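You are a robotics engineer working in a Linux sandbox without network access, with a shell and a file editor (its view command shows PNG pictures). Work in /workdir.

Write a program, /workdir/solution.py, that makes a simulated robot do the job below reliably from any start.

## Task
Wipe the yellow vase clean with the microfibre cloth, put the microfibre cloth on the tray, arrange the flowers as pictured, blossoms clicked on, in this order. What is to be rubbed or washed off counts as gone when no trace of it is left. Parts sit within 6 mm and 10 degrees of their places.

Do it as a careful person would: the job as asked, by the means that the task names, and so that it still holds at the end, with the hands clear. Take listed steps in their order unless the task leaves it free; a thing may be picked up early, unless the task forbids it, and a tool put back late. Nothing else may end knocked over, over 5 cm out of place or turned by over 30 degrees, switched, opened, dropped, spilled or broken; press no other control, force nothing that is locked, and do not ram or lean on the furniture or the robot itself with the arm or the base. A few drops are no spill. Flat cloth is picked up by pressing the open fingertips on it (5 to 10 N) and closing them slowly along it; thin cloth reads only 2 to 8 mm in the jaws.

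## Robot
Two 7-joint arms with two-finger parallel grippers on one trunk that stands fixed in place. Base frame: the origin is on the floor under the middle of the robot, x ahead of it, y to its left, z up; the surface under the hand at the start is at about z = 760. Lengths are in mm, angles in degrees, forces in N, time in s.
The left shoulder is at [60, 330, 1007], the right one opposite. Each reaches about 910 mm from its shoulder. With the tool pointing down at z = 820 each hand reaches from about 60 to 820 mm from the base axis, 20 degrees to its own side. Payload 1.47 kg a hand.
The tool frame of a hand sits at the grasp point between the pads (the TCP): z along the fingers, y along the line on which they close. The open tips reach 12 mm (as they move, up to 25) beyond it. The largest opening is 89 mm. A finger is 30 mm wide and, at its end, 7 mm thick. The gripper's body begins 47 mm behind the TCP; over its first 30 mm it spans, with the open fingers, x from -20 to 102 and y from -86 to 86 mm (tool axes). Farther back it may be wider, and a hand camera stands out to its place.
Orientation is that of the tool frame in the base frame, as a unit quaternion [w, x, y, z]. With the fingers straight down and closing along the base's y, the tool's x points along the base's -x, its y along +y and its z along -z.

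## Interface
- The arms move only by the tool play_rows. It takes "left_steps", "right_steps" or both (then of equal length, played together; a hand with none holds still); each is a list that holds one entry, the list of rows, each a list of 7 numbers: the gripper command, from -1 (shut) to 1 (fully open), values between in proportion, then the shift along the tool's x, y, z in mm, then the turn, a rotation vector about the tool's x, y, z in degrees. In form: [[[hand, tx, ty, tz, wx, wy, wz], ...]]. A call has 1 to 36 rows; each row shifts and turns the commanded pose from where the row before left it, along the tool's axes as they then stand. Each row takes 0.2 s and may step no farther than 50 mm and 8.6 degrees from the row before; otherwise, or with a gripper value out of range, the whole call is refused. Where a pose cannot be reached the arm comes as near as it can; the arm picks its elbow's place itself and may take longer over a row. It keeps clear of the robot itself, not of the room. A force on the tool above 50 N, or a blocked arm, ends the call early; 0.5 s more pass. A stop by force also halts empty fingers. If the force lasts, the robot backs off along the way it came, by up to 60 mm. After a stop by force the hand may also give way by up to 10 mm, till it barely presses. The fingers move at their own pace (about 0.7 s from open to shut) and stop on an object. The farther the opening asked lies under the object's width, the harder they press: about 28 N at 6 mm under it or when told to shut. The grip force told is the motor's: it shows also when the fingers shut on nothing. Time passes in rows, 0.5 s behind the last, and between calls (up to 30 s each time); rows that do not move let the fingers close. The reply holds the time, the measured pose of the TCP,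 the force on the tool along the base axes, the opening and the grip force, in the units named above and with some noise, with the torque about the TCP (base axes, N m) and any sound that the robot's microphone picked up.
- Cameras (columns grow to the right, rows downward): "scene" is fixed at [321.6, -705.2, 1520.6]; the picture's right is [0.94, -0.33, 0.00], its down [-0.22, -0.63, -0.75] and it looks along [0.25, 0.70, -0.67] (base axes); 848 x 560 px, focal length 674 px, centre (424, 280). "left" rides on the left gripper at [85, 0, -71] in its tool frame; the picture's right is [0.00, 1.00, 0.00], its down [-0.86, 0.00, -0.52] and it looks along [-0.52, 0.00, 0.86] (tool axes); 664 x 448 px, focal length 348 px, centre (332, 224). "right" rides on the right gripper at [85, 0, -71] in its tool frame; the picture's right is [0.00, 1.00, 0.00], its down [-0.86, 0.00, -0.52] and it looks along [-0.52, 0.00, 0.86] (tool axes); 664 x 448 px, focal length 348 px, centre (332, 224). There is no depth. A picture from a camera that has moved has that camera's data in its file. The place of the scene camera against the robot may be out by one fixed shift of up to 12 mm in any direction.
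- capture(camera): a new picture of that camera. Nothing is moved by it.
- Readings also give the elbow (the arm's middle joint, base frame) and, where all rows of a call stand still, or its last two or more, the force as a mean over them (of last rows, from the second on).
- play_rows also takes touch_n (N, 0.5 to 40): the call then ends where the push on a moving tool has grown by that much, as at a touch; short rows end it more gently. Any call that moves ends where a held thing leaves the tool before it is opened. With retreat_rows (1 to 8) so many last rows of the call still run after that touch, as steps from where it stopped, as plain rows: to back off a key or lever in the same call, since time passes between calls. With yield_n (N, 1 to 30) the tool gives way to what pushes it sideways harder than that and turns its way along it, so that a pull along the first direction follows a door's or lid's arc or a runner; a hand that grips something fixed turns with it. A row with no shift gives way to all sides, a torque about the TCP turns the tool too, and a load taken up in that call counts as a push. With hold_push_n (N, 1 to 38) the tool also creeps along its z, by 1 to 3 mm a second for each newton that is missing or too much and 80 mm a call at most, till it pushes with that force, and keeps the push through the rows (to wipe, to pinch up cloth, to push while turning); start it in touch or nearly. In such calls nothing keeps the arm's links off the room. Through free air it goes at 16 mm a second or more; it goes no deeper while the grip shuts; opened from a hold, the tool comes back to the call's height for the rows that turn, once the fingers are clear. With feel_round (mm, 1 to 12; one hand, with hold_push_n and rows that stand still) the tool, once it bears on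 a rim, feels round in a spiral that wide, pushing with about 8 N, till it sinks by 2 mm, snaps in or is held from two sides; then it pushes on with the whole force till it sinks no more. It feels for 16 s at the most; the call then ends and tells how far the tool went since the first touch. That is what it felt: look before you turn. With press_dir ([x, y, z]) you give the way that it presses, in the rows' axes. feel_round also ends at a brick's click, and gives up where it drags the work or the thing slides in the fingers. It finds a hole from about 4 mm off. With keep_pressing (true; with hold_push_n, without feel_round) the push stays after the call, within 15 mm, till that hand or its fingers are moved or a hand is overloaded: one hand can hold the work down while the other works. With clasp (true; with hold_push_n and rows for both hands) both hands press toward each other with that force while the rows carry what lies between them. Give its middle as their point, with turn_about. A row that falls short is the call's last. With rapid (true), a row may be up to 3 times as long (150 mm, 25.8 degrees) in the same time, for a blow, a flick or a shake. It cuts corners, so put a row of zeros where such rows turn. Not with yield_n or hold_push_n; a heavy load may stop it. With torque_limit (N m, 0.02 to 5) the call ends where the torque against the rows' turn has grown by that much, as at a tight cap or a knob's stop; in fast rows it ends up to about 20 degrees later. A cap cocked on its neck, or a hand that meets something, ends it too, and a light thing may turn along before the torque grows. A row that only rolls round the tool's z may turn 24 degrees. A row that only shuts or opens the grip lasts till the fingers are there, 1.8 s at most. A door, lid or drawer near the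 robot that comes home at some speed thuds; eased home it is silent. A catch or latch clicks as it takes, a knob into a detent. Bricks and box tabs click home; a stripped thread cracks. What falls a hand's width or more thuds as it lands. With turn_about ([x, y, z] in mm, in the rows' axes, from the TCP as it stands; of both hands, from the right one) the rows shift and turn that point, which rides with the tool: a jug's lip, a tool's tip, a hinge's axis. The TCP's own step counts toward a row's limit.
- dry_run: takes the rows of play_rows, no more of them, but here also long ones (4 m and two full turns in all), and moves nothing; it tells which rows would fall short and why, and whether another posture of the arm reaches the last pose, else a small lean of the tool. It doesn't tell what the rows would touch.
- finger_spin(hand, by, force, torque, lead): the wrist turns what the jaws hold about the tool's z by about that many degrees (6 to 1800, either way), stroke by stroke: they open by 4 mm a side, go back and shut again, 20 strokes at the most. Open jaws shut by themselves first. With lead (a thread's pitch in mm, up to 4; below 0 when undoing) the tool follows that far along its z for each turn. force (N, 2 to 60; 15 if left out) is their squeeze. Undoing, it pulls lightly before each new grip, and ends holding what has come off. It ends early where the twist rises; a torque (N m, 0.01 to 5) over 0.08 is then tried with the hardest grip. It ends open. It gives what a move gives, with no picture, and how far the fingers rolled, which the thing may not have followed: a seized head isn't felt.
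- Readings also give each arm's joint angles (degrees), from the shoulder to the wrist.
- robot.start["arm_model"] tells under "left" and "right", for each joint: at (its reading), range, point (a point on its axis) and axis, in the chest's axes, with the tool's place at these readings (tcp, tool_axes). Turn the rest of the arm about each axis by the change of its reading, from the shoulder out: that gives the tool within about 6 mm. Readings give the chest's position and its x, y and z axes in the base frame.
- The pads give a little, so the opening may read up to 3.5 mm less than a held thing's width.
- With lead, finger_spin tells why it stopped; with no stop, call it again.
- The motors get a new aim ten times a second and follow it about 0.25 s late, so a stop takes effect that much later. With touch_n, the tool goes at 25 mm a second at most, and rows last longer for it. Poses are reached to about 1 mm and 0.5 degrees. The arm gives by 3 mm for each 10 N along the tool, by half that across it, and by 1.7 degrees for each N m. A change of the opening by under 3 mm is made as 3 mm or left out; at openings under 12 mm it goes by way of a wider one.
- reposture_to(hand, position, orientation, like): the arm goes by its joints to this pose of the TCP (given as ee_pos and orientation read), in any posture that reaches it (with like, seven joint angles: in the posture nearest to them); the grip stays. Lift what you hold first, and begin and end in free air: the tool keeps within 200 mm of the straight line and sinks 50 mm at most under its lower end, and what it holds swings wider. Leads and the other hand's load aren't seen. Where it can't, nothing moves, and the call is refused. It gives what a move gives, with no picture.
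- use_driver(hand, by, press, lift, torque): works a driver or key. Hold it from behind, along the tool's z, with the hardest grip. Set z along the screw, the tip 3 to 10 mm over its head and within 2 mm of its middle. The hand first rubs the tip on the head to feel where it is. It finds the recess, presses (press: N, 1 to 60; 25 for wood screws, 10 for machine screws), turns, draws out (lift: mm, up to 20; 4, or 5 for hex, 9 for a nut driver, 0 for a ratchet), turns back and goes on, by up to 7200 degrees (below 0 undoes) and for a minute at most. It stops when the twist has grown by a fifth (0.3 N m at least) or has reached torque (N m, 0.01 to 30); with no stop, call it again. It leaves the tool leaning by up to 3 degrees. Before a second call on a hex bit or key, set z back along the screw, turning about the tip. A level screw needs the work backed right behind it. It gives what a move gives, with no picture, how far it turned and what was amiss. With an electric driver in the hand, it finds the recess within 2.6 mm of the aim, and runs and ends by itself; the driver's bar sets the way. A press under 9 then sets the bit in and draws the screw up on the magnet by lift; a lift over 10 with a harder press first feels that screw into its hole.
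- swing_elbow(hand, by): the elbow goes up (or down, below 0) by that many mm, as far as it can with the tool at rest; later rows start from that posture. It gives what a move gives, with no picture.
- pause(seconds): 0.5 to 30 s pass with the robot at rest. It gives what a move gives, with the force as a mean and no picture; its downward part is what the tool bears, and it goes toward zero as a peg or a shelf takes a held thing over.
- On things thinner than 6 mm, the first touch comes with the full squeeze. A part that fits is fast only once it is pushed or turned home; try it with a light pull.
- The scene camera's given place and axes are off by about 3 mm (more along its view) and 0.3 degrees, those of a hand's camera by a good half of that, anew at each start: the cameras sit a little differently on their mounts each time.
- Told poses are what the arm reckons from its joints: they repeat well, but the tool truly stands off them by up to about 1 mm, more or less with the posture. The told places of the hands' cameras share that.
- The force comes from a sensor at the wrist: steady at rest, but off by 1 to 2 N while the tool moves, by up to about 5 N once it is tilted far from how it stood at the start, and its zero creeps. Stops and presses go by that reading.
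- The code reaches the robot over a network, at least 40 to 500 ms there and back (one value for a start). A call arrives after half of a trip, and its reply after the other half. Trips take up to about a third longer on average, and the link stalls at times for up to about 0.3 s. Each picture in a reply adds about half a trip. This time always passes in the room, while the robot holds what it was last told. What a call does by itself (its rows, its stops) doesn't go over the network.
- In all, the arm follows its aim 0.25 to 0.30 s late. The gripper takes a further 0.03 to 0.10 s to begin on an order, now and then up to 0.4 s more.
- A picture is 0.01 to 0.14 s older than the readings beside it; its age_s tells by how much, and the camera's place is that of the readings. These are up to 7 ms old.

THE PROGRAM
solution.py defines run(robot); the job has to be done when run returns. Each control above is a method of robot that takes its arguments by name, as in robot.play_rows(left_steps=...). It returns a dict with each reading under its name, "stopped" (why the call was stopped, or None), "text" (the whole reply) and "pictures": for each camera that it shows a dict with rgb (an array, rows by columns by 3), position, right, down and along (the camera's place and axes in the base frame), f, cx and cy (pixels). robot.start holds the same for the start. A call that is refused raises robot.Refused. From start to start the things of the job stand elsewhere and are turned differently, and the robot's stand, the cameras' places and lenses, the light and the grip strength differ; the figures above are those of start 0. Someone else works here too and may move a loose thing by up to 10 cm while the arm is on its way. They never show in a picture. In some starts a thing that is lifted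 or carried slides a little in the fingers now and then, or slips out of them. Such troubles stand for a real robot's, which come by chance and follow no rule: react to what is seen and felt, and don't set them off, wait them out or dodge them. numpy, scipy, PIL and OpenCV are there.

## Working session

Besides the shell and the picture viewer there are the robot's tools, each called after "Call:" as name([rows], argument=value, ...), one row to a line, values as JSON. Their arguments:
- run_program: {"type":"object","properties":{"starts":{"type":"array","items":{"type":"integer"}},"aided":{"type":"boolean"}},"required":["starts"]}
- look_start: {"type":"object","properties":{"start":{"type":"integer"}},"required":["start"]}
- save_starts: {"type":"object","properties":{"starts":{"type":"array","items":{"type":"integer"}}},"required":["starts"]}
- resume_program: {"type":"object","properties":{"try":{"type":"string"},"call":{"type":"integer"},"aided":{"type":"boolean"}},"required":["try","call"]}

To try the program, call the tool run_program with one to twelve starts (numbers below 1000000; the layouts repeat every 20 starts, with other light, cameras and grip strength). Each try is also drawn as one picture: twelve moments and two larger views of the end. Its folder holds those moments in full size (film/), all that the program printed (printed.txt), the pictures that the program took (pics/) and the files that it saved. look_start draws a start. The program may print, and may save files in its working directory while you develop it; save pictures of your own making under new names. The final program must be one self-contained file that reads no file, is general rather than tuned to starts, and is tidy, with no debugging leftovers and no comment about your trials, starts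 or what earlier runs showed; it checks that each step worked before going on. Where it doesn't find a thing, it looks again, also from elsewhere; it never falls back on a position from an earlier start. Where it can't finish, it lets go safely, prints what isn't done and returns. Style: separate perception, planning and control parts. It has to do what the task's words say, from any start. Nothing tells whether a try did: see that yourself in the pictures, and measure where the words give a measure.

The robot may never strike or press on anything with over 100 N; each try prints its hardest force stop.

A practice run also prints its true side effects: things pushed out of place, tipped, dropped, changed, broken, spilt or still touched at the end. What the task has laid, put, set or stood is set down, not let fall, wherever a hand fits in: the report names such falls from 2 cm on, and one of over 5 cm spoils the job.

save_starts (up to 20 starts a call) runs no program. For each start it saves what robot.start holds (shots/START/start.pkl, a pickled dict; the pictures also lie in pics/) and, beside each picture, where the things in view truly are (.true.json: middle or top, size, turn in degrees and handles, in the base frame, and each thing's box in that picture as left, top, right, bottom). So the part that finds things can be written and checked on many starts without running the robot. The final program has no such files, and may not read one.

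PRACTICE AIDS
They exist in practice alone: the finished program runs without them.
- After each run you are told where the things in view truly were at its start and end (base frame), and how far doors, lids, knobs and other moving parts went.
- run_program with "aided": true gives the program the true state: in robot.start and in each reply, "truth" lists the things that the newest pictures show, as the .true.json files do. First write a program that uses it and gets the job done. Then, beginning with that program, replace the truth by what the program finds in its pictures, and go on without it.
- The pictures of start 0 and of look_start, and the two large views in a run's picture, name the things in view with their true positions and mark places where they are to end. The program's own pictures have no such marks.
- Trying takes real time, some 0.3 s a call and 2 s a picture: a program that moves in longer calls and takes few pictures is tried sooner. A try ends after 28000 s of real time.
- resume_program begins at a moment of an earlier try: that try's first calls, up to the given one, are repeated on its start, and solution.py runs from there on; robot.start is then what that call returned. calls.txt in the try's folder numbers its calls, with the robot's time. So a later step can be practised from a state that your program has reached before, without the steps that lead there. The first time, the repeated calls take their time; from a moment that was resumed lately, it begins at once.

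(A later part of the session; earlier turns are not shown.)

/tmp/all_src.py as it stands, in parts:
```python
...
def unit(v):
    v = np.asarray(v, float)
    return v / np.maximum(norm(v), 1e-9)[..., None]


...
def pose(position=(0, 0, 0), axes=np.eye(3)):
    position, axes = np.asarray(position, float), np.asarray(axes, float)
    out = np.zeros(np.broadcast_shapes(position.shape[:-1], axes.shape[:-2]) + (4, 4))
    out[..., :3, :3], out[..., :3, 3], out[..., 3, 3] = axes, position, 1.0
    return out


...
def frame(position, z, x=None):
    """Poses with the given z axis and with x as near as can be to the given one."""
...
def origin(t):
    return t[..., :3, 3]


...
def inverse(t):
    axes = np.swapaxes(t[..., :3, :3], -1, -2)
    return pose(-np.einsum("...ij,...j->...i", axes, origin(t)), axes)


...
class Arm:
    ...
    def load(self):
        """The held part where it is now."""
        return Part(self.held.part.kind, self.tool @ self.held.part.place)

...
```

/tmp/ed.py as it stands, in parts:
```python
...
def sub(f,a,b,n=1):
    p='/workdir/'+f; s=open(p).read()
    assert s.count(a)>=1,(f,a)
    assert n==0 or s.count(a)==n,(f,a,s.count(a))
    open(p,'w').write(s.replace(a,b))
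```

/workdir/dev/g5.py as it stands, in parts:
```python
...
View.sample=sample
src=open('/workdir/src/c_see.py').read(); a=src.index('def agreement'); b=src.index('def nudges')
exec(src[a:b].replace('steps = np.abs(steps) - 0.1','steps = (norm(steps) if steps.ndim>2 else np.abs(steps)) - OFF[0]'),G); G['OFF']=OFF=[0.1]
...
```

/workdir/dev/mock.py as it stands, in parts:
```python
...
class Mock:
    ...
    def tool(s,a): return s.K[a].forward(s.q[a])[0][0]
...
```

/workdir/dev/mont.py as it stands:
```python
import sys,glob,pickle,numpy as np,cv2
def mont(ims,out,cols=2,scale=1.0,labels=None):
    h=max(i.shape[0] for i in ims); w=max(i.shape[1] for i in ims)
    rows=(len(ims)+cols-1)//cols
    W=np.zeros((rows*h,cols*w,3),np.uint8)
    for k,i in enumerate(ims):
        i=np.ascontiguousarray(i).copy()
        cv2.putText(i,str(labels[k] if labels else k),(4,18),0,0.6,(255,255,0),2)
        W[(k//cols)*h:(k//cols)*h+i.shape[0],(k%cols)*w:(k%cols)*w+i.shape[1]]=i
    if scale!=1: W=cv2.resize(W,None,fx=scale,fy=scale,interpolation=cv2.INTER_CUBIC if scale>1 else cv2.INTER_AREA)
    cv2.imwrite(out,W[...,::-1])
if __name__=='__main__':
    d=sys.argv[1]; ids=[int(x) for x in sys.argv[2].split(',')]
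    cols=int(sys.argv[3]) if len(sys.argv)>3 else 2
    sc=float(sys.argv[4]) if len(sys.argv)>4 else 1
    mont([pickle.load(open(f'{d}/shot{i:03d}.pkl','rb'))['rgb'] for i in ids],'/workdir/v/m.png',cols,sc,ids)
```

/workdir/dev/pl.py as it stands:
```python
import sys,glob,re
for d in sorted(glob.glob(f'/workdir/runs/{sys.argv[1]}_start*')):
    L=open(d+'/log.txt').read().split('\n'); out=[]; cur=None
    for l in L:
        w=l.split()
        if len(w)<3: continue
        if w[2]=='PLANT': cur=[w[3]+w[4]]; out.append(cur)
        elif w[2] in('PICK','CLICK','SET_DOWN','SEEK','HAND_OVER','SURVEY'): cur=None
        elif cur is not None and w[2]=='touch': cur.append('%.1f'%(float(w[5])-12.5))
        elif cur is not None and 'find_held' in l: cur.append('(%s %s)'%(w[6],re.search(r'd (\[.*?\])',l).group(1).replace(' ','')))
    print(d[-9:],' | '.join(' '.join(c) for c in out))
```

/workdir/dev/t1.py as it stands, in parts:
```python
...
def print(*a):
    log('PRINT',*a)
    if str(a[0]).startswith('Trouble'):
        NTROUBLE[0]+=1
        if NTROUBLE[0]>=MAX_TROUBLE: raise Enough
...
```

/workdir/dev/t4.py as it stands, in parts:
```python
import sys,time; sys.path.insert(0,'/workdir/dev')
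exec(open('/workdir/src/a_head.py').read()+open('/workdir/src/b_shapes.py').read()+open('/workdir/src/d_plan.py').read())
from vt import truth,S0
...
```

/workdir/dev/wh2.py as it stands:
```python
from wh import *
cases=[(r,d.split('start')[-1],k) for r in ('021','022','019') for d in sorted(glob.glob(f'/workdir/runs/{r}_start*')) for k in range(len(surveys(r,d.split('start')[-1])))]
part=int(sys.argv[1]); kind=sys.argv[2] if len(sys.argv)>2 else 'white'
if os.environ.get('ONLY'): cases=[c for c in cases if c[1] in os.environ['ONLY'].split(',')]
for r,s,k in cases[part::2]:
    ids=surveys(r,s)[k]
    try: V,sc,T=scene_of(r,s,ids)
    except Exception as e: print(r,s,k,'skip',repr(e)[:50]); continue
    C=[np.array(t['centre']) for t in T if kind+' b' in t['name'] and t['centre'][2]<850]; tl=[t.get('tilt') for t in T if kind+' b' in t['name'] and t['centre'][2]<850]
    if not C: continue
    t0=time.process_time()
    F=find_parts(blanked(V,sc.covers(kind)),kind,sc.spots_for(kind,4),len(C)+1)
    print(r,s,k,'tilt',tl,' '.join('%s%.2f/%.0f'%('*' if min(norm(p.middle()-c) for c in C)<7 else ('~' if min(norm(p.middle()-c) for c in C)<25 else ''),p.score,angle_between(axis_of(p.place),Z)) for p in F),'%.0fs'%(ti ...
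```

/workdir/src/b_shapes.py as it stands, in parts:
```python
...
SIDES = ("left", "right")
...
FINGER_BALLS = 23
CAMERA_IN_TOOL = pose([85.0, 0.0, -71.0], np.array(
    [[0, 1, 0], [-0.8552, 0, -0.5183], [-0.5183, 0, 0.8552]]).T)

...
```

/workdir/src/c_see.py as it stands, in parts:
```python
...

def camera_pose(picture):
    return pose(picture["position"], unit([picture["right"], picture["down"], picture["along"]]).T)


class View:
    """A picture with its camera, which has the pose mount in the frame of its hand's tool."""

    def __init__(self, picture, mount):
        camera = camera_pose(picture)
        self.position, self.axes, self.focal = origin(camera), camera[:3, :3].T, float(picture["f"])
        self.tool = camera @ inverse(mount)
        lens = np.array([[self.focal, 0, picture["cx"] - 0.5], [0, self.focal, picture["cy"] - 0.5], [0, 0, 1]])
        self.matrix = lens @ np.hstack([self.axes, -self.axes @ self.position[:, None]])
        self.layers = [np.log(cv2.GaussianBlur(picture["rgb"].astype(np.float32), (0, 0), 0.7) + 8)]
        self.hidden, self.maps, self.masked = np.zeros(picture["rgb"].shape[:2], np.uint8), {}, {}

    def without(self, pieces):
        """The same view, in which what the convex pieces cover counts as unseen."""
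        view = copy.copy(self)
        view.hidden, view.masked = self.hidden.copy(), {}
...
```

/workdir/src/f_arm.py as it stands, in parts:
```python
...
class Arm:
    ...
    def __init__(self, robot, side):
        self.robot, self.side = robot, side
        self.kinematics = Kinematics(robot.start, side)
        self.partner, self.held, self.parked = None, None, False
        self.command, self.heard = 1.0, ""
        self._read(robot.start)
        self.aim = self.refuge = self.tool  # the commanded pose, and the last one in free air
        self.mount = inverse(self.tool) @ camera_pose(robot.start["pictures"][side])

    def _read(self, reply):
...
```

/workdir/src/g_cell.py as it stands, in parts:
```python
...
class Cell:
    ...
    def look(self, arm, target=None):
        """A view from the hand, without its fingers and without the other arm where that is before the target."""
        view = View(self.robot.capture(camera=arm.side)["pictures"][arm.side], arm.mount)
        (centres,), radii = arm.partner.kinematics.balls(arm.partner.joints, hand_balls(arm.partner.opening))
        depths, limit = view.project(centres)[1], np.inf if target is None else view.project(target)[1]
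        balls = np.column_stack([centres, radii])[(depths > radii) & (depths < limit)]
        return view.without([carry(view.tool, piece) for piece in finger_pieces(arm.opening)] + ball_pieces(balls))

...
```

```bash
cd /workdir; sed -n 331,540p src/e_scene.py; cat dev/t1.py dev/pv.py
```

```text
                costs += alike * np.clip(3 - norm(origin(tools) - origin(miss)) / 8, 0, None)
            return costs

        if grip.use == "mount":
            tools, leans, costs = axial_grasps(part, grip)
            costs += risk(tools)
            onward = {side: np.array([sequels[side][lean] for lean in leans]) for side in SIDES}
        else:
            tools, costs = side_grasps(part, grip, risk)
            onward = {side: min(sequels[opposite(side)].values()) if grip.use == "pass" else 1.0 for side in SIDES}
        balls = part.balls()
        buried = part_obstacles(others).clearance(balls[:, :3] + along(12, 24)[:, None], balls[:, 3]).min() < -4
        costs = (costs + grip.cost + 1.5 * buried + 4 * max(SURE - part.score, 0)
                 + self.tightness(hand, fixed + part_obstacles(others), tools))
        stages = [backed(tools, HOVER), shifted(tools, lift_of(part)), backed(tools, 20), tools]
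        for side in SIDES:
            extra = np.minimum(onward[side], np.inf if grip is BY_BUD else DETOUR_COST)
            plan = self.choose(side, hand, obstacles, stages, 1.2, costs + extra)
            yield plan and replace(plan, grip=grip, part=part)

    def rest(self, side, held):
        """Where to set down what the hand holds, so that either hand can take it from there."""
        obstacles, ground, kind = self.scene.obstacles(), self.scene.ground, held.part.kind
        points = ground.open_spots(40, None, 0.0, 65.0)
        points = points[(points[:, 2] == TABLE_Z) & (ground.height(points, 40) == TABLE_Z)]
        room = Obstacles(obstacles.rods, obstacles.boxes, 0.0).distance(points + 15 * Z)
        costs = np.clip(1 - room / 75, 0, None) * 4 + np.where(room < 28, np.inf, 0)
        for kinematics in self.kinematics.values():
            tools = frame(points + 40 * Z, -Z, points - kinematics.points[0])
            joints, reached = kinematics.solve(tools)
            costs += np.where(reached, kinematics.strain(joints), 3)
        best = np.argsort(costs)[:16]
        azimuths, elevations = grid(np.arange(0, 360, 30), (10, 22, 36))
        ways, extra = turn(Z, np.arange(0, 360, 20)), np.zeros(18)
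        if kind == "sprig":
            ways = frame(3 * Z - 55 * heading(azimuths), heading(azimuths, elevations), Z) @ held.hand_up()
            extra = elevations / 12
        elif held.grip.use == "rest":  # a blossom that cannot be stood up is laid where there is more room
            azimuths, rolls = grid(np.arange(120, 241, 30), np.arange(-40, 41, 10))
            ways = np.vstack([ways, pose(3 * Z) @ tipped(azimuths) @ turn(Z, rolls) @ held.hand_up()])
            extra = np.append(extra, 5 + np.abs(rolls) / 40)
        places = turned(points[best], ways)
        tools, balls = places @ inverse(held.part.place), Part(kind, pose()).balls()
        centres = carry(places, balls[:, :3])
        room = np.minimum(Obstacles(obstacles.rods, obstacles.boxes, 0.0).clearance(centres, balls[:, 3]),
                          ground.inside(centres).min(1) - 35)
        hand = hand_balls(held.grip.opening)
        lifts = np.clip(1.5 - Obstacles().clearance(carry(tools, hand[:, :3]), hand[:, 3]), 0, 12)  # off the table
        tools = shifted(tools, np.outer(lifts, Z))
        costs = np.add.outer(costs[best], extra).ravel() + np.where(room < 8, np.inf, lifts / 2)
        return self.choose(side, hand, obstacles, [shifted(tools, HOVER * Z), backed(tools, 40), tools], 1.0, costs)

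    def show(self, side, held, tube):
        """How the hand shows the sprig to the other one, which is to take its bud and plant it; or None."""
        other, obstacles = opposite(side), self.scene.obstacles()
        lean_costs = self.lean_costs(other, "sprig", tube)
        if np.isinf(min(lean_costs.values())):
            return None
        toward = np.sign(self.kinematics[other].points[0, 1])
        x, y, z, azimuths, elevations = grid(np.arange(280, 600, 70), np.arange(-280, 281, 80), (860, 930, 1010),
                                             toward * np.array([60, 90, 120]), (30, 55))
        places = (frame(np.stack([x, y, z], 1), heading(azimuths, elevations), Z)
                  @ held.hand_up() @ pose(-PART_MIDDLES["sprig"] * Z))
        over_table = self.scene.ground.inside(carry(places, along(0, SPRIG_LENGTH))).min(1) > 60
        tools = places @ inverse(held.part.place)
        joints, costs = self.rate(side, held.hand(), obstacles, [tools, backed(tools, HOVER)], 25,
                                  np.where(over_table, (z - 860) / 200, np.inf))
        found = []
        for i in np.argsort(costs)[:min(40, np.isfinite(costs).sum())]:
            taking = self.take(other, places[i], self.kinematics[side].obstacles(joints[i], held.leaving()), lean_costs)
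            if taking:
                found.append(Plan(side, tools[i], joints[i], costs[i] + taking.cost))
            if len(found) == 8:
                break
        return cheapest(found)

    def take(self, side, sprig, giver, lean_costs):
        """How the hand takes the bud of a sprig that is shown to it, beside the giver's arm."""
        azimuths, leans = grid(np.arange(0, 360, 30), list(lean_costs))
        hand, tools, obstacles = hand_balls(BY_BUD.opening), sprig @ BY_BUD.holds(azimuths, leans), self.scene.obstacles()
        stages = [backed(tools, HOVER), backed(tools, 30), tools]
        room = Reach(self.kinematics[side], hand, obstacles).hand_gap(stages[0])
        costs = (np.array([lean_costs[lean] + LEAN_COSTS["bud"][lean] for lean in leans])
                 + np.clip(3 - room / 15, 0, 3) + self.tightness(hand, obstacles, tools, 50))
        return self.choose(side, hand, obstacles + giver, stages, 12, costs)

    def nudge(self, side, tube):
        """How the shut fingertips press on a mounted blossom."""
        top, hand = self.scene.blossom(tube).place @ pose(PETAL_TOP * Z), hand_balls(0)
        tools = backed(top @ turn(Z, np.arange(0, 360, 15)) @ turn(X, 180), finger_reach(0))
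        return self.choose(side, hand, self.scene.obstacles(), [backed(tools, 40), backed(tools, 6)], 2.0,
                           np.zeros(len(tools)))

    def view(self, side, hand, target, azimuth, elevation, distance):
        """How the hand's camera gets to see the target from about that direction and distance."""
        turns, tilts, steps, rolls = grid((0, -15, 15, -35, 35), (0, 15), (0, 60), np.arange(0, 360, 30))
        out = heading(azimuth + turns, np.minimum(elevation + tilts, 90))
        cameras = frame(target + (distance + steps)[:, None] * out, -out, heading(azimuth + 90)) @ turn(Z, rolls)
        tools = cameras @ inverse(CAMERA_IN_TOOL)
        costs = (np.abs(turns) + tilts) / 30 + steps / 100 + angle_between(axis_of(tools), -Z) / 60
        return self.choose(side, hand, self.scene.obstacles(), [tools], 25, costs)

    def flank(self, side, hand, sprig, elevations, others, tried):
        """How the hand's camera gets to see the top of a sprig past the fingers, and not from a pose that was tried."""
        around = np.arange(0, 360, 30)
        azimuths, elevations, distances, rolls = grid(around, elevations, (185, 235), around)
        target, out = carry(sprig, BUD_TOP * Z), heading(azimuths, elevations) @ sprig[:3, :3].T
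        tools = frame(target + distances[:, None] * out, -out) @ turn(Z, rolls) @ turn(X, -10) @ inverse(CAMERA_IN_TOOL)
        obstacles = self.scene.obstacles() + others
        before = obstacles.distance(target + np.multiply.outer(np.arange(35, 180, 12), out)).min(0)
        greens, depths = self.scene.soft() + part_obstacles(self.scene.mounted()), np.arange(35, 700, 14)
        behind = (greens.distance(target - np.multiply.outer(depths, out)) / (15 + depths[:, None] / 5)).min(0)
        costs = (4 * np.clip(1 - before / 20, 0, 2) + 1.5 * np.clip(1 - behind, 0, 2) + elevations / 60
                 + distances / 150 + angle_between(axis_of(tools), -Z) / 90)
        for tool in tried:
            costs += 10 * (angle_between(out, carry(tool, origin(CAMERA_IN_TOOL)) - target) < 35)
        return self.choose(side, hand, obstacles, [tools], 30, costs)

    def cloth(self, side, points):
        """How to pinch the cloth at, or lay it on, the first of the points that is in reach."""
        azimuths, leans, order = grid(np.arange(0, 360, 15), (0, -8, 8, -16, 16), range(len(points)))
        tips = points[order.astype(int)] + 14 * Z
        tools = backed(pose(tips) @ turn(Z, azimuths) @ turn(Y, leans) @ turn(X, 180), finger_reach(BY_FOLD.opening))
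        hand, obstacles = hand_balls(BY_FOLD.opening), self.scene.fixed() + part_obstacles(self.scene.loose)
        costs = np.abs(leans) / 10 + order / 2 + self.tightness(hand, obstacles, tools, 35)
        return self.choose(side, hand, obstacles, [shifted(tools, height * Z) for height in (130, 60, 0)], 4, costs)

    def rim(self, side, turning=0.0, others=Obstacles()):
        """How the hand takes the vase by its rim, to hold it or to turn it by so much."""
        azimuths, leans = grid(np.arange(0, 360, 15), (0, -12, 12, -24, 24))
        top, hand = pose(origin(self.scene.vase) + (VASE_HEIGHTS[-1] - 1) * Z), hand_balls(FULL_OPENING)
        tools = [top @ turn(Z, azimuths + swing) @ turn(Y, leans) @ turn(X, 180)
                 for swing in np.linspace(0, turning, int(abs(turning) / 20) + 2)]
        obstacles = ground_obstacles(self.scene.ground) + part_obstacles(self.scene.loose) + others
        costs = np.abs(leans) / 20 + 2 * self.tightness(hand, others, tools[0], 50)
        return self.choose(side, hand, obstacles, [backed(tools[0], HOVER), *tools, *tools[-2::-1]], 15, costs)

    def wipe(self, mark):
        """The plan for the hand that holds the vase, that for the one that wipes, and its strokes."""
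        foot, found, hand = origin(self.scene.vase), [], hand_balls(12)
        clear = ground_obstacles(self.scene.ground) + part_obstacles(self.scene.loose)
        for side in SIDES:
            if not self.cloth(side, self.scene.cloth[None]):
                continue
            toward = np.sign(self.kinematics[side].points[0, 1])
            facings, tilts, ways = grid([mark.azimuth, *toward * np.arange(60, 151, 10)], (26, 38), (1, -1))
            wipe = Wipe(foot, mark, facings, tilts, ways)
            stages = [wipe.ready(), *(wipe.tool(turn, height, 15) for turn, height in wipe.corners())]
            pad = carry(wipe.tool(0, mark.height, 20), finger_reach(12) * Z) * (1, 1, 0) + (TABLE_Z + 30) * Z
            costs = (np.abs(wrap(facings - 100 * toward)) / 50 + (facings != mark.azimuth) + (tilts - 26) / 30
                     + np.clip(1 - part_obstacles(self.scene.loose).distance(pad) / 70, 0, 1)
                     + self.tightness(hand, clear, stages[1], 25))
            joints, costs = self.rate(side, hand, clear, stages, 5, costs)
            for i in np.argsort(costs)[:min(6, np.isfinite(costs).sum())]:
                postures = self.kinematics[side].follow(np.tile(joints[i], (3, 1)), np.array(stages)[(0, 4, 5), i], 10)
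                hold = self.rim(opposite(side), 0.0, self.kinematics[side].obstacles(postures[0], hand))
                if hold:
                    found.append((costs[i] + hold.cost / 2, hold, Plan(side, stages[0][i], joints[i], costs[i]),
                                  Wipe(foot, mark, facings[i], tilts[i], ways[i])))
        if not found:
            raise Trouble("the mark cannot be reached")
        return min(found, key=lambda entry: entry[0])[1:]


@dataclass
class Wipe:
    """Tool poses for wiping a mark on a vase that is turned so that the mark faces a given way."""
    foot: np.ndarray
    mark: Mark
    facing: float
    tilt: float  # of the fingers below the level
    way: float   # 1 or -1: the side on which the camera rides

    def tool(self, turn, height, offset):
        """The pose with the fingertips so far off the wall, at a height and so far round from the mark."""
        around, fingers = self.facing + turn, -heading(self.facing + 0.7 * turn, self.tilt)
        tips = self.foot + height * Z + vase_radius(height) * heading(around) + offset * heading(around, 15)
        return backed(frame(tips, fingers, np.cross(Z, fingers) * np.expand_dims(self.way, -1)), finger_reach(12))

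    def ready(self):
        return shifted(self.tool(0, self.mark.height, 80), 30 * Z)

    def corners(self):
        low, high = self.heights()[[0, -1]]
        return [(-self.sweep(), low), (0, low), (self.sweep(), low), (self.sweep(), high), (-self.sweep(), high)]

    def sweep(self):
        return np.clip(self.mark.sweep, 12, 24)

    def heights(self):
        rise = max(self.mark.rise + 3, 18)
        return np.linspace(max(self.mark.height - rise, 45), min(self.mark.height + rise, 104), 4)

    def strokes(self, shares, offset):
        """Up and down strokes at these shares of the mark's half width."""
        heights = [*self.heights(), *self.heights()[-2::-1]]
        return [self.tool(share * self.sweep(), height, offset) for share in shares for height in heights]


def lift_of(part):
    """The way along which a part comes free: a standing sprig is drawn out along its stem."""
    return HOVER * (axis_of(part.place) if part.is_standing_sprig() else Z)


import os,sys,traceback
START=int(os.getcwd().split('start')[-1]); FITS=[]; SPY=[None]; NTROUBLE=[0]
np.set_printoptions(suppress=True,precision=1)
_vi,_vw=View.__init__,View.within
def _init(s,p,pieces): _vi(s,p,pieces); s.shot=NSHOT[0]-1; s.base=pose()
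def _within(s,place): v=_vw(s,place); v.base=place; return v
_vs=View.shared_with
def _shared(s,views): v=_vs(s,views); v.extra=[w.shot for w in views]; return v
View.__init__,View.within,View.shared_with=_init,_within,_shared
def lookname(look):
    if look is STEM_LOOK: return 'STEM_LOOK'
    if look.colour in('pink','white') and look.reach==120: return 'P'+look.colour
    for n,d in (('P',PART_LOOKS),('H',HELD_LOOKS)):
        for k,v in d.items():
            if v is look: return n+k
    return next((k for k,v in globals().items() if v is look and k.endswith('_LOOK')),'?')
def vs_truth(kind,place):
    n={'white':'white b','vase':'yellow'}.get(kind,kind); T=things(SPY[0],n)
    c=carry(place,PART_MIDDLES.get(kind,72)*Z)
    if not T: return 'no truth'
    t=min(T,key=lambda t:norm(c-t['centre'])); return 'err %s tilt %.0f/%s'%(c-t['centre'],angle_between(axis_of(place),Z),t.get('tilt'))
def record(who,views,look,place,out,a,k):
    n=lookname(look); kind={'TOP_LOOK':'sprig','BUD_LOOK':'sprig','STEM_LOOK':'sprig','VASE_LOOK':'vase'}.get(n,n[1:])
    FITS.append(dict(who=who,look=n,shots=[(v.shot,v.base) for v in views],extra=getattr(views[0],'extra',[]),before=place,after=out[0],score=out[1],args=a,kw=k)); pickle.dump(FITS,open('fits.pkl','wb'))
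    top={'sprig':111,'holder':50}.get(kind,22)
    log('  fit%d'%(len(FITS)-1),who,n,'%d@%d'%(len(views)+len(FITS[-1]['extra']),views[-1].shot),'%.2f'%out[1],'d',origin(out[0])-origin(place),carry(out[0],top*Z)-carry(place,top*Z),vs_truth(kind,views[-1].base@out[0]))
_fit,_track=fit,track
def fit(views,look,place,*a,**k):
    out=_fit(views,look,place,*a,**k); who=sys._getframe(1).f_code.co_name
    if who=='refit_part': who=sys._getframe(2).f_code.co_name
    if who in('near','seat','hold_vase','follow') and views: record(who,views,look,place,out,a,k)
    return out
def track(views,look,place,*a,**k):
    out=_track(views,look,place,*a,**k); record(sys._getframe(1).f_code.co_name,views,look,place,out,a,k); return out
def spy_on(cls,name,before=None,after=None):
    f=cls.__dict__[name]; static=isinstance(f,staticmethod); f=f.__func__ if static else f
    def g(*a,**k):
        if before: log(name.upper(),*before(*a,**k))
        r=f(*a,**k)
        if after: log(' ',name,'->',*after(r,*a,**k))
        return r
    setattr(cls,name,staticmethod(g) if static else g)
def show(p): return '%s %.2f %s %s'%(p.kind,p.score,p.middle().round(),vs_truth(p.kind,p.place))
def show_plan(p): return (p.side[0],p.grip.name+str(p.grip.opening) if p.grip else '','c%.1f'%p.cost,origin(p.tool).round().astype(int).tolist(),'t%.0f'%angle_between(axis_of(p.tool),-Z),'a%.0f'%angle_between(axis_of(p.tool),-axis_of(p.part.place)) if p.part else '') if p else ('none',)
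spy_on(Cell,'survey',lambda s:(),lambda r,s:['%s %.2f'%(p.kind[:2],p.score) for p in s.scene.loose])
def _rel(r,s,views,part):
    FITS.append(dict(who='relocate',look='P'+part.kind,shots=[(v.shot,v.base) for v in views],before=part.place,after=part.place,score=part.score)); pickle.dump(FITS,open('fits.pkl','wb'))
    return 'fit%d'%(len(FITS)-1),show(part)
spy_on(Cell,'relocate',None,_rel)
spy_on(Planner,'pick',None,lambda r,*a:show_plan(r))
spy_on(Florist,'pick',lambda s,*a:a); spy_on(Florist,'hand_over',lambda s,g,a,b:show_plan(a)); spy_on(Florist,'seek',lambda s,t:(t,)); spy_on(Planner,'flank',None,lambda r,*a,**k:show_plan(r)); spy_on(Florist,'set_down',lambda s,a:(a.side,))
for n in('seat','plant','click'): spy_on(Florist,n,lambda s,arm,plan,tube:(tube,)+show_plan(plan))
spy_on(Arm,'seize',None,lambda r,s,p,g:(s.side,g.name,s.opening))
spy_on(Arm,'touch',None,lambda r,s,goal,force,**k:(r,norm(origin(goal)-origin(s.tool)),s.heard))
spy_on(Arm,'press',None,lambda r,s,force,*a,**k:(force,origin(s.tool),s.heard))
spy_on(Florist,'nudge',lambda s,t:(t,)); spy_on(Job,'check',lambda s:())
for n in('inspect','find_trace'): spy_on(Wiper,n,lambda s:(),lambda r,s:(r,))
spy_on(Wiper,'turn_vase',lambda s,t:(t,),lambda r,s,t:(s.turned,))
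for n in('rub','pinch_cloth','lay_cloth','check_cloth'): spy_on(Wiper,n,lambda s,*a:())
class Enough(BaseException): pass
def print(*a):
    log('PRINT',*a)
    if str(a[0]).startswith('Trouble'):
        NTROUBLE[0]+=1
        if NTROUBLE[0]>=MAX_TROUBLE: raise Enough
_run=run
def run(robot):
    SPY[0]=robot=Spy(robot)
    try:
        if NO_WIPE(START):
            def skip(s): s.cloth_away=s.clean=True
            Wiper.advance=Wiper.check_cloth=skip
        if NO_FLOWERS(START): Scene.steps_left_=Scene.steps_left; Florist.advance=lambda *a:(_ for _ in ()).throw(Enough())
        _run(robot)
    except Enough: log('ENOUGH')
    except Exception: log(traceback.format_exc())
    log('END')
import sys,time,glob,pickle
G={}
exec(''.join(open(f).read() for f in sorted(glob.glob('/workdir/src/[a-h]_*.py'))),G); globals().update({k:v for k,v in G.items() if not k.startswith('__')})
from ds import *
from mont import mont
def view_of(p,start=None):
    v=View(p,CAMERA_IN_TOOL if start is None else start); v.rgb=p['rgb']
    if p['cam']=='scene': return v
    w=(p.get('read') or {}).get(p['cam']+'_grip_width',88.8)
    return v.without([carry(v.tool,q) for q in finger_pieces(w)])
def views_of(s): return [view_of(p) for p in shots(s) if p['cam']!='scene']
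def draw(v,items,k=1.0,box=None):
    im=v.rgb.copy(); im[v.hidden>0]=im[v.hidden>0]//2+np.uint8((0,0,80))
    o=np.zeros(2)
    if box is not None:
        c=v.project(np.asarray(box[0],float))[0].round().astype(int); h=box[1]; c=np.clip(c,-300,900)
        im=cv2.copyMakeBorder(im,700,700,700,700,0)[c[1]+700-h:c[1]+700+h,c[0]+700-h:c[0]+700+h]; o=c-h
        im=(255*(im/255.)**(1/1.25)).astype(np.uint8)
    im=cv2.resize(im,None,fx=k,fy=k,interpolation=cv2.INTER_CUBIC)
    for look,place,*c in items:
        if place is None: continue
        pts=[np.vstack([sum(v.outline(place,l.pieces,l.covers,1.0))/2 for l in (look,*look.details)])]+[q.inner for q in look.cues]
        for j,P in enumerate(pts):
            uv,d=v.project(carry(place,P))
            for u in ((uv+0.5-o)*k-0.5)[(d>20)&(np.abs(uv).max(1)<3000)]: cv2.circle(im,tuple((u*16).round().astype(int).tolist()),12,c[0] if c else ((255,0,0) if j==0 else (0,255,255)),-1,cv2.LINE_AA,4)
    return im
def yaw(T): return float(azimuth_of(axis_of(T,0)))
```

```bash
cd /workdir; cat dev/dbg.py dev/ds.py | head -90; grep -n "View(" dev/mock.py dev/wh.py dev/fv.py; grep -n "mount" dev/*.py | grep -v '"mount"' | head; python - <<'E'
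import pickle,glob
f=sorted(glob.glob('runs/022_start1001/shot0*.pkl'))[3]
p=pickle.load(open(f,'rb'))
print({k:(v if k!='rgb' else v.shape) for k,v in p.items()})
E
```

```text
import pickle,time,builtins
LOGF=open('log.txt','a'); T0=time.time(); NOW=[0.0]; NSHOT=[0]
def log(*a):
    builtins.print('%6.1f %5.0f'%(NOW[0],time.time()-T0),*[np.round(x.astype(float),1).tolist() if isinstance(x,np.ndarray) else (round(float(x),2) if isinstance(x,(float,np.floating)) else x) for x in a],file=LOGF,flush=True)
class Spy:
    def __init__(s,r): s.r=r; s.start=r.start; s.Refused=r.Refused; s.n=0; s.truth=r.start.get('truth'); s.last={}
    def __getattr__(s,name):
        def call(**kw):
            try: rep=getattr(s.r,name)(**kw)
            except s.Refused as e:
                log('   #REFUSED',name,str(e)); raise
            s.n+=1; NOW[0]=rep.get('time_s',NOW[0])
            if rep.get('truth'): s.truth=rep['truth']
            if name=='capture':
                p=dict(rep['pictures'][kw['camera']]); p['truth']=rep.get('truth'); p['cam']=kw['camera']; p['read']=dict(s.last)
                pickle.dump(p,open('shot%03d.pkl'%NSHOT[0],'wb')); log('   #%d shot'%s.n,NSHOT[0],kw['camera']); NSHOT[0]+=1
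            else:
                s.last.update({k:v for k,v in rep.items() if k.startswith(('left','right'))})
                side=kw.get('hand') or ('left' if 'left_steps' in kw else 'right')
                g=lambda k:rep.get(side+'_'+k)
                log('   #%d'%s.n,name[:4],side[0],g('ee_pos'),'F',g('wrist_force'),'w',g('grip_width'),'q',[round(x) for x in g('joint angles')],{k:v for k,v in kw.items() if k in('touch_n','hold_push_n')} or '',rep.get('heard') or '',(rep.get('stopped') or '')[:90])
            return rep
        return call
def things(robot,name): return [t for t in (robot.truth or []) if name in t['name']]
import glob,pickle,numpy as np
from vt import truth as truth0
DIRS={int(d.split('start')[-1]):d for d in glob.glob('/workdir/runs/016_start*')+glob.glob('/workdir/runs/011_start*')+['/workdir/runs/017_start107','/workdir/runs/018_start57']}
def shots(s): return [pickle.load(open(f,'rb')) for f in sorted(glob.glob(DIRS[s]+'/shot*.pkl'))[:8 if s>50 else 99]]
def truths(s,sh=None):
    out={}
    for p in sh or shots(s):
        for t in p['truth'] or []: out[(t['name'],tuple(np.round(np.array(t.get('centre',t.get('top')))/8)))]=t
    return list(out.values())
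def named(tt,n): return [t for t in tt if n in t['name']]
dev/mock.py:12:W.parts=[Part(k,p.copy()) for k,p in D['parts']]; W.mounted=[]; [W.ground.settle(p) for p in W.parts]; W.pics=0; W.calls=0
dev/mock.py:44:        obs={'arm':(o,8),'ground':(ground_obstacles(W.ground),0),'parts':(part_obstacles([p for p in W.parts+W.mounted if p not in hs]),-3.2)}
dev/mock.py:59:        for m in W.mounted:
dev/mock.py:76:                elif origin(h[0].place)[2]>860: W.parts.remove(h[0]); W.mounted.append(h[0]); say('MOUNTED',h[0].kind,a,origin(h[0].place)-origin(W.vase),'lean',float(angle_between(axis_of(T),-axis_of(h[0].place))),'q',s.q[a].round())
dev/mock.py:114:        return {'pictures':{camera:dict(position=origin(C),right=axis_of(C,0),down=axis_of(C,1),along=axis_of(C,2),f=348,cx=332,cy=224,rgb=np.zeros((448,664,3),np.uint8),snap=[(p,p.place.copy()) for p in W.parts+W.mounted])}}
dev/mock.py:137:    c=[Part(kind,p.place.copy(),0.55) for p in (W.parts if points[:,2].min()<800 else W.mounted) if p.kind==kind and norm((points-p.middle())[:,:2]).min()<10 and not any(h and h[0] is p for h in R.held.values())]
dev/mock.py:179:say('END layout',N,'mounted',len(W.mounted),'dirty',W.dirty,'calls',W.calls,'pics',W.pics,'cpu',time.time()-t0,{k:(v[0],round(v[1],1),round(v[2],1)) for k,v in TIMES.items()})
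{'position': array([ 379.5,   60.8, 1199.8]), 'right': array([-0.3429, -0.9377,  0.0562]), 'down': array([-0.9263,  0.3474,  0.1455]), 'along': array([-0.156 , -0.0022, -0.9877]), 'f': 347.9, 'cx': 332.0, 'cy': 224.0, 'age_s': 0.028, 'rgb': (448, 664, 3), 'truth': [{'name': 'microfibre cloth', 'centre': [770.0, 241.0, 775.0], 'corners': [[823.0, 178.0, 768.0], [830.0, 301.0, 777.0], [716.0, 306.0, 768.0], [711.0, 180.0, 785.0]], 'top_z': 791.0, 'own_corners': [[716.0, 306.0, 768.0], [713.0, 297.0, 774.0], [705.0, 295.0, 780.0], [722.0, 307.0, 785.0]], 'lies_open': 0.27}, {'name': 'yellow vase', 'centre': [541.0, 154.0, 832.0], 'size': [106.0, 103.0, 144.0], 'yaw': -95.0, 'tilt': 0, 'foot_top_z': [760.0, 904.0]}, {'name': 'tray', 'top': [805.0, 207.0, 765.0], 'size': [262.0, 355.0], 'yaw': -92.0}, {'name': 'stem holder', 'centre': [458.0, -223.0, 794.0], 'size': [76.0, 76.0, 56.0], 'yaw': -99.0, 'tilt': 18, 'foot_top_z': [754.0, 834.0]}, {'name': 'sprig', 'centre': [529.0, -32.0, 785.0], 'size': [37.0, 36.0, 118.0], 'yaw': 154.0, 'tilt': 79, 'foot_top_z': [755.0, 815.0]}, {'name': 'sprig', 'centre': [650.0, -123.0, 788.0], 'size': [37.0, 36.0, 118.0], 'yaw': 174.0, 'tilt': 64, 'foot_top_z': [738.0, 837.0]}, {'name': 'sprig', 'centre': [678.0, -225.0, 771.0], 'size': [37.0, 36.0, 118.0], 'yaw': -47.0, 'tilt': 81, 'foot_top_z': [736.0, 805.0]}, {'name': 'sprig', 'centre': [631.0, -228.0, 774.0], 'size': [37.0, 36.0, 118.0], 'yaw': -41.0, 'tilt': 78, 'foot_top_z': [738.0, 810.0]}, {'name': 'sprig', 'centre': [414.0, 61.0, 782.0], 'size': [37.0, 36.0, 118.0], 'yaw': 89.0, 'tilt': 109, 'foot_top_z': [743.0, 820.0]}, {'name': 'white blossom', 'centre': [453.0, -10.0, 783.0], 'size': [32.0, 33.0, 23.0], 'yaw': -156.0, 'tilt': 0, 'foot_top_z': [772.0, 795.0]}, {'name': 'pink blossom',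 'centre': [559.0, 33.0, 771.0], 'size': [32.0, 33.0, 23.0], 'yaw': 58.0, 'tilt': 68, 'foot_top_z': [747.0, 794.0]}, {'name': 'pink blossom', 'centre': [429.0, 109.0, 771.0], 'size': [32.0, 33.0, 23.0], 'yaw': 2.0, 'tilt': 0, 'foot_top_z': [760.0, 783.0]}, {'name': 'pink blossom', 'centre': [380.0, -109.0, 771.0], 'size': [32.0, 33.0, 23.0], 'yaw': -156.0, 'tilt': 0, 'foot_top_z': [760.0, 783.0]}, {'name': 'pink blossom', 'centre': [367.0, 46.0, 771.0], 'size': [32.0, 33.0, 23.0], 'yaw': -73.0, 'tilt': 0, 'foot_top_z': [760.0, 783.0]}, {'name': 'flower stand', 'centre': [540.0, -90.0, 780.0], 'size': [220.0, 240.0, 40.0], 'yaw': -90.0, 'tilt': 0, 'foot_top_z': [760.0, 800.0]}], 'cam': 'left', 'read': {'left_ee_pos': [329.9, 72.4, 1101.5], 'left_orientation': [0.061, 0.966, -0.166, 0.19], 'left_wrist_force': [0.5, -0.2, 0.1], 'left_moment': [0.02, 0.06, -0.01], 'left_grip_width': 88.7, 'left_gripper_force': 0.0, 'left_joint angles': [43.3, -38.1, 3.4, 135.8, -5.9, 60.5, 28.7], 'left_elbow': [-44.0, 424.0, 1270.1], 'right_ee_pos': [169.7, -579.8, 1149.9], 'right_orientation': [-0.001, 0.839, -0.545, -0.003], 'right_wrist_force': [0.0, -0.1, 0.1], 'right_moment': [0.02, 0.0, 0.0], 'right_grip_width': 88.7, 'right_gripper_force': 0.1, 'right_joint angles': [-64.9, -36.3, -0.8, 118.6, -0.5, 98.0, 0.4], 'right_elbow': [4.0, -212.0, 1273.8]}}
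```

```bash
cd /workdir; cp -r src src_bak6; python - <<'E'
exec(open('/tmp/ed.py').read())
sub('src/b_shapes.py','''CAMERA_IN_TOOL = pose([85.0, 0.0, -71.0], np.array(
    [[0, 1, 0], [-0.8552, 0, -0.5183], [-0.5183, 0, 0.8552]]).T)''','''CAMERA_IN_TOOL = frame([85.1, 0.0, -70.65], (-0.5171, 0, 0.8559), Y)''')
sub('src/c_see.py','''def camera_pose(picture):
    return pose(picture["position"], unit([picture["right"], picture["down"], picture["along"]]).T)


class View:
    """A picture with its camera, which has the pose mount in the frame of its hand's tool."""

    def __init__(self, picture, mount):
        camera = camera_pose(picture)
        self.position, self.axes, self.focal = origin(camera), camera[:3, :3].T, float(picture["f"])
        self.tool = camera @ inverse(mount)
''','''class View:
    """A picture from a hand, whose camera truly stands so far off its told place."""

    def __init__(self, picture, offset):
        self.position, self.focal = np.add(picture["position"], offset), float(picture["f"])
        self.axes = unit([picture["right"], picture["down"], picture["along"]])
        self.tool = pose(self.position, self.axes.T) @ inverse(CAMERA_IN_TOOL)
''')
sub('src/f_arm.py','''        self.mount = inverse(self.tool) @ camera_pose(robot.start["pictures"][side])
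''','''        self.camera_offset = origin(self.tool @ CAMERA_IN_TOOL) - robot.start["pictures"][side]["position"]
''')
sub('src/g_cell.py','arm.mount)','arm.camera_offset)')
sub('dev/pv.py',"View(p,CAMERA_IN_TOOL if start is None else start)","View(p,np.zeros(3) if start is None else start)")
E
grep -n "view_of\|camera_pose" dev/fv.py dev/wh.py dev/mock.py dev/pl.py dev/st.py; cat dev/fv.py; sed -n 100,135p dev/mock.py; cd dev; python - <<'E'
from pv import *
print(CAMERA_IN_TOOL.round(4))
import glob
for f in sorted(glob.glob('/workdir/shots/*/start.pkl'))[:8]:
    s=pickle.load(open(f,'rb'))
    for side in SIDES:
        w,x,y,z=s[side+'_orientation']; T=pose(s[side+'_ee_pos'],Rotation.from_quat([x,y,z,w]).as_matrix())
        print((origin(T@CAMERA_IN_TOOL)-s['pictures'][side]['position']).round(2),end=' ')
    print()
E
```

```text
dev/fv.py:8:    V=[view_of(shot(r,s,i)).within(b) for i,b in f['shots']]
dev/fv.py:10:        v=V[0].shared_with([view_of(shot(r,s,i)) for i in f['extra']]); v.sample('green',pose()[None],np.zeros((1,3)))
dev/wh.py:19:    V=[view_of(shot(r,s,i)) for i in ids]; f=f'/workdir/v/sc_{r}_{s}_{ids[0]}.pkl'; T=truth_of(r,s,ids)
dev/wh.py:21:        V0=[view_of(shot(r,s,i)) for i in surveys(r,s)[0]]
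"""fv.py RUN START fitids [half] [zoom] : overlay fits"""
from pv import *
def rundir(r,s): return f'/workdir/runs/{r}_start{s}'
def shot(r,s,i): return pickle.load(open(f'{rundir(r,s)}/shot{i:03d}.pkl','rb'))
def fits(r,s): return pickle.load(open(rundir(r,s)+'/fits.pkl','rb'))
def look_of(n): return G[n] if n.endswith('_LOOK') else (PART_LOOKS if n[0]=='P' else HELD_LOOKS)[n[1:]]
def views_for(r,s,f):
    V=[view_of(shot(r,s,i)).within(b) for i,b in f['shots']]
    if f.get('extra'):
        v=V[0].shared_with([view_of(shot(r,s,i)) for i in f['extra']]); v.sample('green',pose()[None],np.zeros((1,3)))
        v.rgb=np.repeat((v.maps['green']*255).astype(np.uint8)[...,None],3,2)//2+v.rgb//2; return [v]
    return V
def mid_of(f,T): return carry(T,{'TOP_LOOK':100,'BUD_LOOK':108,'VASE_LOOK':80,'Rsprig':45,'STEM_LOOK':45,'Psprig':59,'Pholder':30}.get(f['look'],12)*Z)
if __name__=='__main__':
    r,s=sys.argv[1:3]; F=fits(r,s); h=int(sys.argv[4]) if len(sys.argv)>4 else 80; k=float(sys.argv[5]) if len(sys.argv)>5 else 3; ims=[]
    for spec in sys.argv[3].split(','):
        f=F[int(spec.rstrip('lr'))]; V=views_for(r,s,f)
        for v in (V[-1:] if 'l' in spec else V):
            ims.append(draw(v,[] if 'r' in spec else [(look_of(f['look']),f['after'])],k,(mid_of(f,f['after']),h)))
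    mont(ims,'/workdir/v/m.png',max(1,int(1500//(2*h*k))),1.0)
            s.aim[a]=new; s.fingers(a,(r[0]+1)*44.4); s.monitor(a,'rows')
            if s.held[a] and s.held[a][0]=='cloth' and s.contact(a) and origin(new)[2]>820 and abs(wrap(azimuth_of(origin(new)-origin(W.vase))-W.mark))<10: W.dirty=False
        if hold_push_n and hold_push_n>10: s.heard='snap'
        if VERB: say('     rows',a,len(rows),origin(s.aim[a]))
        return s.rep()
    def reposture_to(s,hand,position,orientation,like):
        s.t+=1+abs(s.q[hand]-like).max()/45
        for q in np.linspace(s.q[hand],like,int(abs(s.q[hand]-like).max()/4)+2): s.q[hand]=q; s.follow(hand); s.monitor(hand,'swing')
        s.aim[hand]=s.tool(hand)
        if VERB: say('     swing',hand,origin(s.aim[hand]))
        return s.rep()
    def pause(s,seconds): s.t+=seconds; return s.rep()
    def capture(s,camera):
        W.pics+=1; s.t+=0.5; C=s.tool(camera)@CAMERA_IN_TOOL
        return {'pictures':{camera:dict(position=origin(C),right=axis_of(C,0),down=axis_of(C,1),along=axis_of(C,2),f=348,cx=332,cy=224,rgb=np.zeros((448,664,3),np.uint8),snap=[(p,p.place.copy()) for p in W.parts+W.mounted])}}
R=Mock(N)
_init,_within=View.__init__,View.within
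def init(s,p,pieces): _init(s,p,pieces); s.base=pose(); s.snap=p['snap']
def within(s,place): v=_within(s,place); v.base=place; return v
View.__init__,View.within=init,within
def kind_of(look):
    if look is BUD_LOOK or look is STEM_LOOK or look is TOP_LOOK: return 'sprig'
    if look.colour in('pink','white'): return look.colour
    for d in (PART_LOOKS,HELD_LOOKS):
        for k,v in d.items():
            if v is look: return k
def fit_(views,look,place,spread,pivot=0.0,*a,**k):
    views=[v for v in views if v.frames(carry(place,pivot*Z),look.reach)]
    if look is STAND_LOOK: return place,0.0
    if not views: say('   no view of',kind_of(look)); return place,0.0
    if look is VASE_LOOK: return W.vase,0.5
    v=views[-1]; c=[inverse(v.base)@T for p,T in v.snap if p.kind==kind_of(look)]
    T=min(c,key=lambda T:norm(carry(T,60*Z*(kind_of(look)=='sprig'))-carry(place,60*Z*(kind_of(look)=='sprig'))))
    pt=carry(T,(111 if look is BUD_LOOK or look is TOP_LOOK else PART_MIDDLES[kind_of(look)])*Z)
    if not any(v.frames(pt,0) for v in views): say('   out of view',kind_of(look)); return place,0.0
    return (T,0.65) if norm(origin(T)-origin(place))<15 else (place,0.05)
[[  0.      -0.8559  -0.5171  85.1   ]
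 [  1.       0.       0.       0.    ]
 [  0.      -0.5171   0.8559 -70.65  ]
 [  0.       0.       0.       1.    ]]
[ 0.1   1.13 -0.25] [ 0.14 -0.79  0.62] 
[-0.1   1.4  -0.25] [ 0.5  -1.13  0.15] 
[ 0.04 -1.24 -0.48] [-0.5   1.1   0.55] 
[ 0.8  -0.6   0.05] [-0.9   0.4   0.25] 
[-0.9  -1.2  -0.55] [0.84 1.1  0.52] 
[ 0.96 -0.05 -0.12] [-1.4  -0.4  -0.05] 
[ 0.9   0.5  -0.15] [-0.6  -0.5  -0.05] 
[-0.86 -0.66 -0.28] [0.7  1.   0.45] 
```

```bash
cd /workdir/dev; python - <<'E'
from pv import *
import glob
for s in (1001,1003,1004):
  for side in SIDES:
    B=[];Tt=[]
    for f in sorted(glob.glob(f'/workdir/runs/022_start{s}/shot*.pkl'))[::3]:
        p=pickle.load(open(f,'rb'))
        if p['cam']!=side or side+'_orientation' not in p['read']: continue
        w,x,y,z=p['read'][side+'_orientation']; T=pose(p['read'][side+'_ee_pos'],Rotation.from_quat([x,y,z,w]).as_matrix())
        d=origin(T@CAMERA_IN_TOOL)-p['position']; B.append(d); Tt.append(d@T[:3,:3])
    print(s,side,len(B),'base',np.median(B,0).round(2),np.std(B,0).round(2),'tool',np.median(Tt,0).round(2),np.std(Tt,0).round(2))
E
```

```text
1001 left 44 base [ 0.73 -0.72 -0.42] [0.27 0.38 0.42] tool [0.66 0.33 0.4 ] [0.62 0.61 0.53]
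1001 right 33 base [-0.82  0.48  0.3 ] [0.27 0.27 0.3 ] tool [ 0.04 -0.44 -0.35] [0.66 0.57 0.46]
1003 left 28 base [-1.13 -0.68 -0.38] [0.28 0.37 0.47] tool [-0.66  0.78  0.19] [0.92 0.58 0.58]
1003 right 21 base [1.05 0.88 0.52] [0.22 0.33 0.33] tool [ 0.87  0.8  -0.42] [0.86 1.08 0.42]
1004 left 35 base [-0.59 -0.91 -0.3 ] [0.33 0.32 0.42] tool [-0.06  0.68  0.28] [0.74 0.57 0.41]
1004 right 30 base [0.59 0.73 0.32] [0.37 0.24 0.28] tool [ 0.02 -0.4  -0.22] [0.78 0.76 0.3 ]
```

```bash
cd /workdir; ls -lt dev | head -8; ls -lt /tmp/*.py | head -5; cat $(ls -t /tmp/*.py | head -1) | head -60; cat dev/wh.sh; cat dev/wh.py
```

```text
total 288
-rw-r--r-- 1 agent agent  1587 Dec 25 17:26 pv.py
-rwxr-xr-x 1 agent agent   182 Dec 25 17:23 wh.sh
-rw-r--r-- 1 agent agent  1066 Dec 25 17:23 wh2.py
-rw-r--r-- 1 agent agent  2333 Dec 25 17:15 wh.py
-rw-r--r-- 1 agent agent   633 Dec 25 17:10 pl.py
-rw-r--r-- 1 agent agent 12342 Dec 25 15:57 mock.py
-rw-r--r-- 1 agent agent   675 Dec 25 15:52 st.py
-rw-r--r-- 1 agent agent   2110 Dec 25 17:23 /tmp/e2.py
-rw-r--r-- 1 agent agent    845 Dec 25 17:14 /tmp/t.py
-rw-r--r-- 1 agent agent 129978 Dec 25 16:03 /tmp/all_src.py
-rw-r--r-- 1 agent agent 129978 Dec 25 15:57 /tmp/x.py
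-rw-r--r-- 1 agent agent  16617 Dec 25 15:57 /tmp/e1.py
exec(open('/tmp/ed.py').read())
s=open('/workdir/src/c_see.py').read()
a=s.index('def blossom_finder'); b=s.index('def part_pieces')
s=s[:a]+'''def blossom_finder(views, colour, points):
    """A search for a blossom of that colour that stands, lies or is upside down at one of the points."""
    look, rolls = PART_LOOKS[colour], turn(Z, np.arange(0, 72, 18))
    ways = np.vstack([rolls, pose(PETAL_TOP * Z) @ turn(X, 180) @ rolls, tipped(np.arange(0, 360, 20))])
    body = np.vstack([ring(5, 14, 8), ring(10, 18, 8)])
    blobs = {colour: Cue(colour, body, ring(25, 12))}
    if colour == "white":  # seen from its shaded side, it is darker than the table, as its shadow is
        blobs["odd"] = Cue("odd", body, ring(28, 12))
    starts = []
    for name, cue in blobs.items():
        for seed in search(views, [cue], pose(coloured(views, name, points + 15 * Z, -0.1) - 15 * Z), 10, 20, 0.0):
            near = pose(points[norm(points - origin(seed)) < 24])
            widths = {view: 2.5 * view.focal / view.project(origin(seed))[1] for view in views
                      if view.frames(origin(seed), look.reach)}
            scores = [agreement(widths, [look.cues_in(view, seed @ way, width) for view, width in widths.items()],
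                                near @ way, np.inf) for way in ways]
            places = (near @ ways[:, None]).reshape(-1, 4, 4)
            starts += list(places[leading(places, np.ravel(scores), 3, 7, along(0, 22))])

    def fitted(views, place):
        spread = (2.5, 2.5, 2, 3, 3, 14) if abs(axis_of(place)[2]) > 0.8 else (2, 3, 3, 8, 4, 16)
        return fit(views, look, place, spread, 15)

    found = sorted((fitted(views, place) for place in starts), key=lambda pair: -pair[1])

    def best(views):
        return max(((place, match(views, look, place)) for place, _ in found), key=lambda pair: pair[1], default=(None, 0.0))

    return best


'''+s[b:]
open('/workdir/src/c_see.py','w').write(s)
sub('src/b_shapes.py','PETAL_HEIGHT = 22.0','PETAL_HEIGHT, PETAL_TOP = 22.0, 24.0')
sub('src/e_scene.py','pose(PETAL[:, 2].max() * Z)','pose(PETAL_TOP * Z)')
#!/bin/bash
cd /workdir/dev; (OMP_NUM_THREADS=1 python wh2.py 0 $1 > /tmp/w0.txt 2>&1 &  OMP_NUM_THREADS=1 python wh2.py 1 $1 > /tmp/w1.txt 2>&1; wait); sort /tmp/w0.txt /tmp/w1.txt
import sys,json,os; sys.path.insert(0,'/workdir/dev')
from fv import *
np.set_printoptions(suppress=True,precision=2,linewidth=200)
def surveys(r,s):
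    out=[]; cur=None
    for l in open(rundir(r,s)+'/log.txt'):
        w=l.split()
        if len(w)<3: continue
        if w[2]=='SURVEY': cur=[]
        elif cur is not None and len(w)>3 and w[3]=='shot': cur.append(int(w[4]))
        elif w[2]=='survey' and cur is not None: out.append(cur); cur=None
    return out
def truth_of(r,s,ids):
    out={}
    for i in ids:
        for t in shot(r,s,i)['truth'] or []: out[(t['name'],tuple(np.round(np.array(t.get('centre',t.get('top')))/8)))]=t
    return list(out.values())
def scene_of(r,s,ids):
    V=[view_of(shot(r,s,i)) for i in ids]; f=f'/workdir/v/sc_{r}_{s}_{ids[0]}.pkl'; T=truth_of(r,s,ids)
    if not os.path.exists(f):
        V0=[view_of(shot(r,s,i)) for i in surveys(r,s)[0]]
        pickle.dump(vars(Ground.find(V,Ground.find(V0))),open(f,'wb'))
    vase=[t for t in T if 'yellow' in t['name']][0]['centre']
    sc=Scene(Ground(**pickle.load(open(f,'rb'))),pose((vase[0],vase[1],760)))
    sc.cloth=find_cloth(V)[0]
    h=[t for t in T if 'holder' in t['name']]
    if h and h[0]['centre'][2]>880:
        sc.put_holder(pose((vase[0],vase[1],882))@turn(Z,45))
        for k,m in enumerate(HOLDER_MOUTHS):
            seat=sc.seats('sprig',k)[0]
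            if any('sprig' in t['name'] and norm(carry(seat,59*Z)-t['centre'])<15 for t in T): sc.sprigs[k]=inverse(sc.holder)@seat
    return V,sc,T
if __name__=='__main__':
    r,s,k=sys.argv[1:4]; ids=surveys(r,s)[int(k)]; V,sc,T=scene_of(r,s,ids)
    c=[t for t in T if 'white b' in t['name']][0]['centre']; print(ids,c)
    views=blanked(V,sc.covers('white')); points=sc.spots_for('white',4)
    body = np.vstack([ring(5, 14, 8), ring(10, 18, 8)])
    for cues,name in (([Cue('white', body, ring(25, 12)), Cue("gold", ring(1.2, 16, 8), ring(6.5, 16, 8), 0.5)],'white'),([Cue("odd", body, ring(28, 12))],'odd')):
        pl=pose(coloured(views,name,points+15*Z,-0.1)-15*Z)
        S=search(views,cues,pl,20,15,0.0); a=agreement(views,[cues]*len(views),S,0.0)
        print(name,len(pl),[(int(p[0]),int(p[1]),round(float(x),2),sum(v.frames(p,0) for v in views)) for p,x in zip(origin(S),a)])
    print([(p.score,p.middle()) for p in find_parts(views,'white',points,2)])
```

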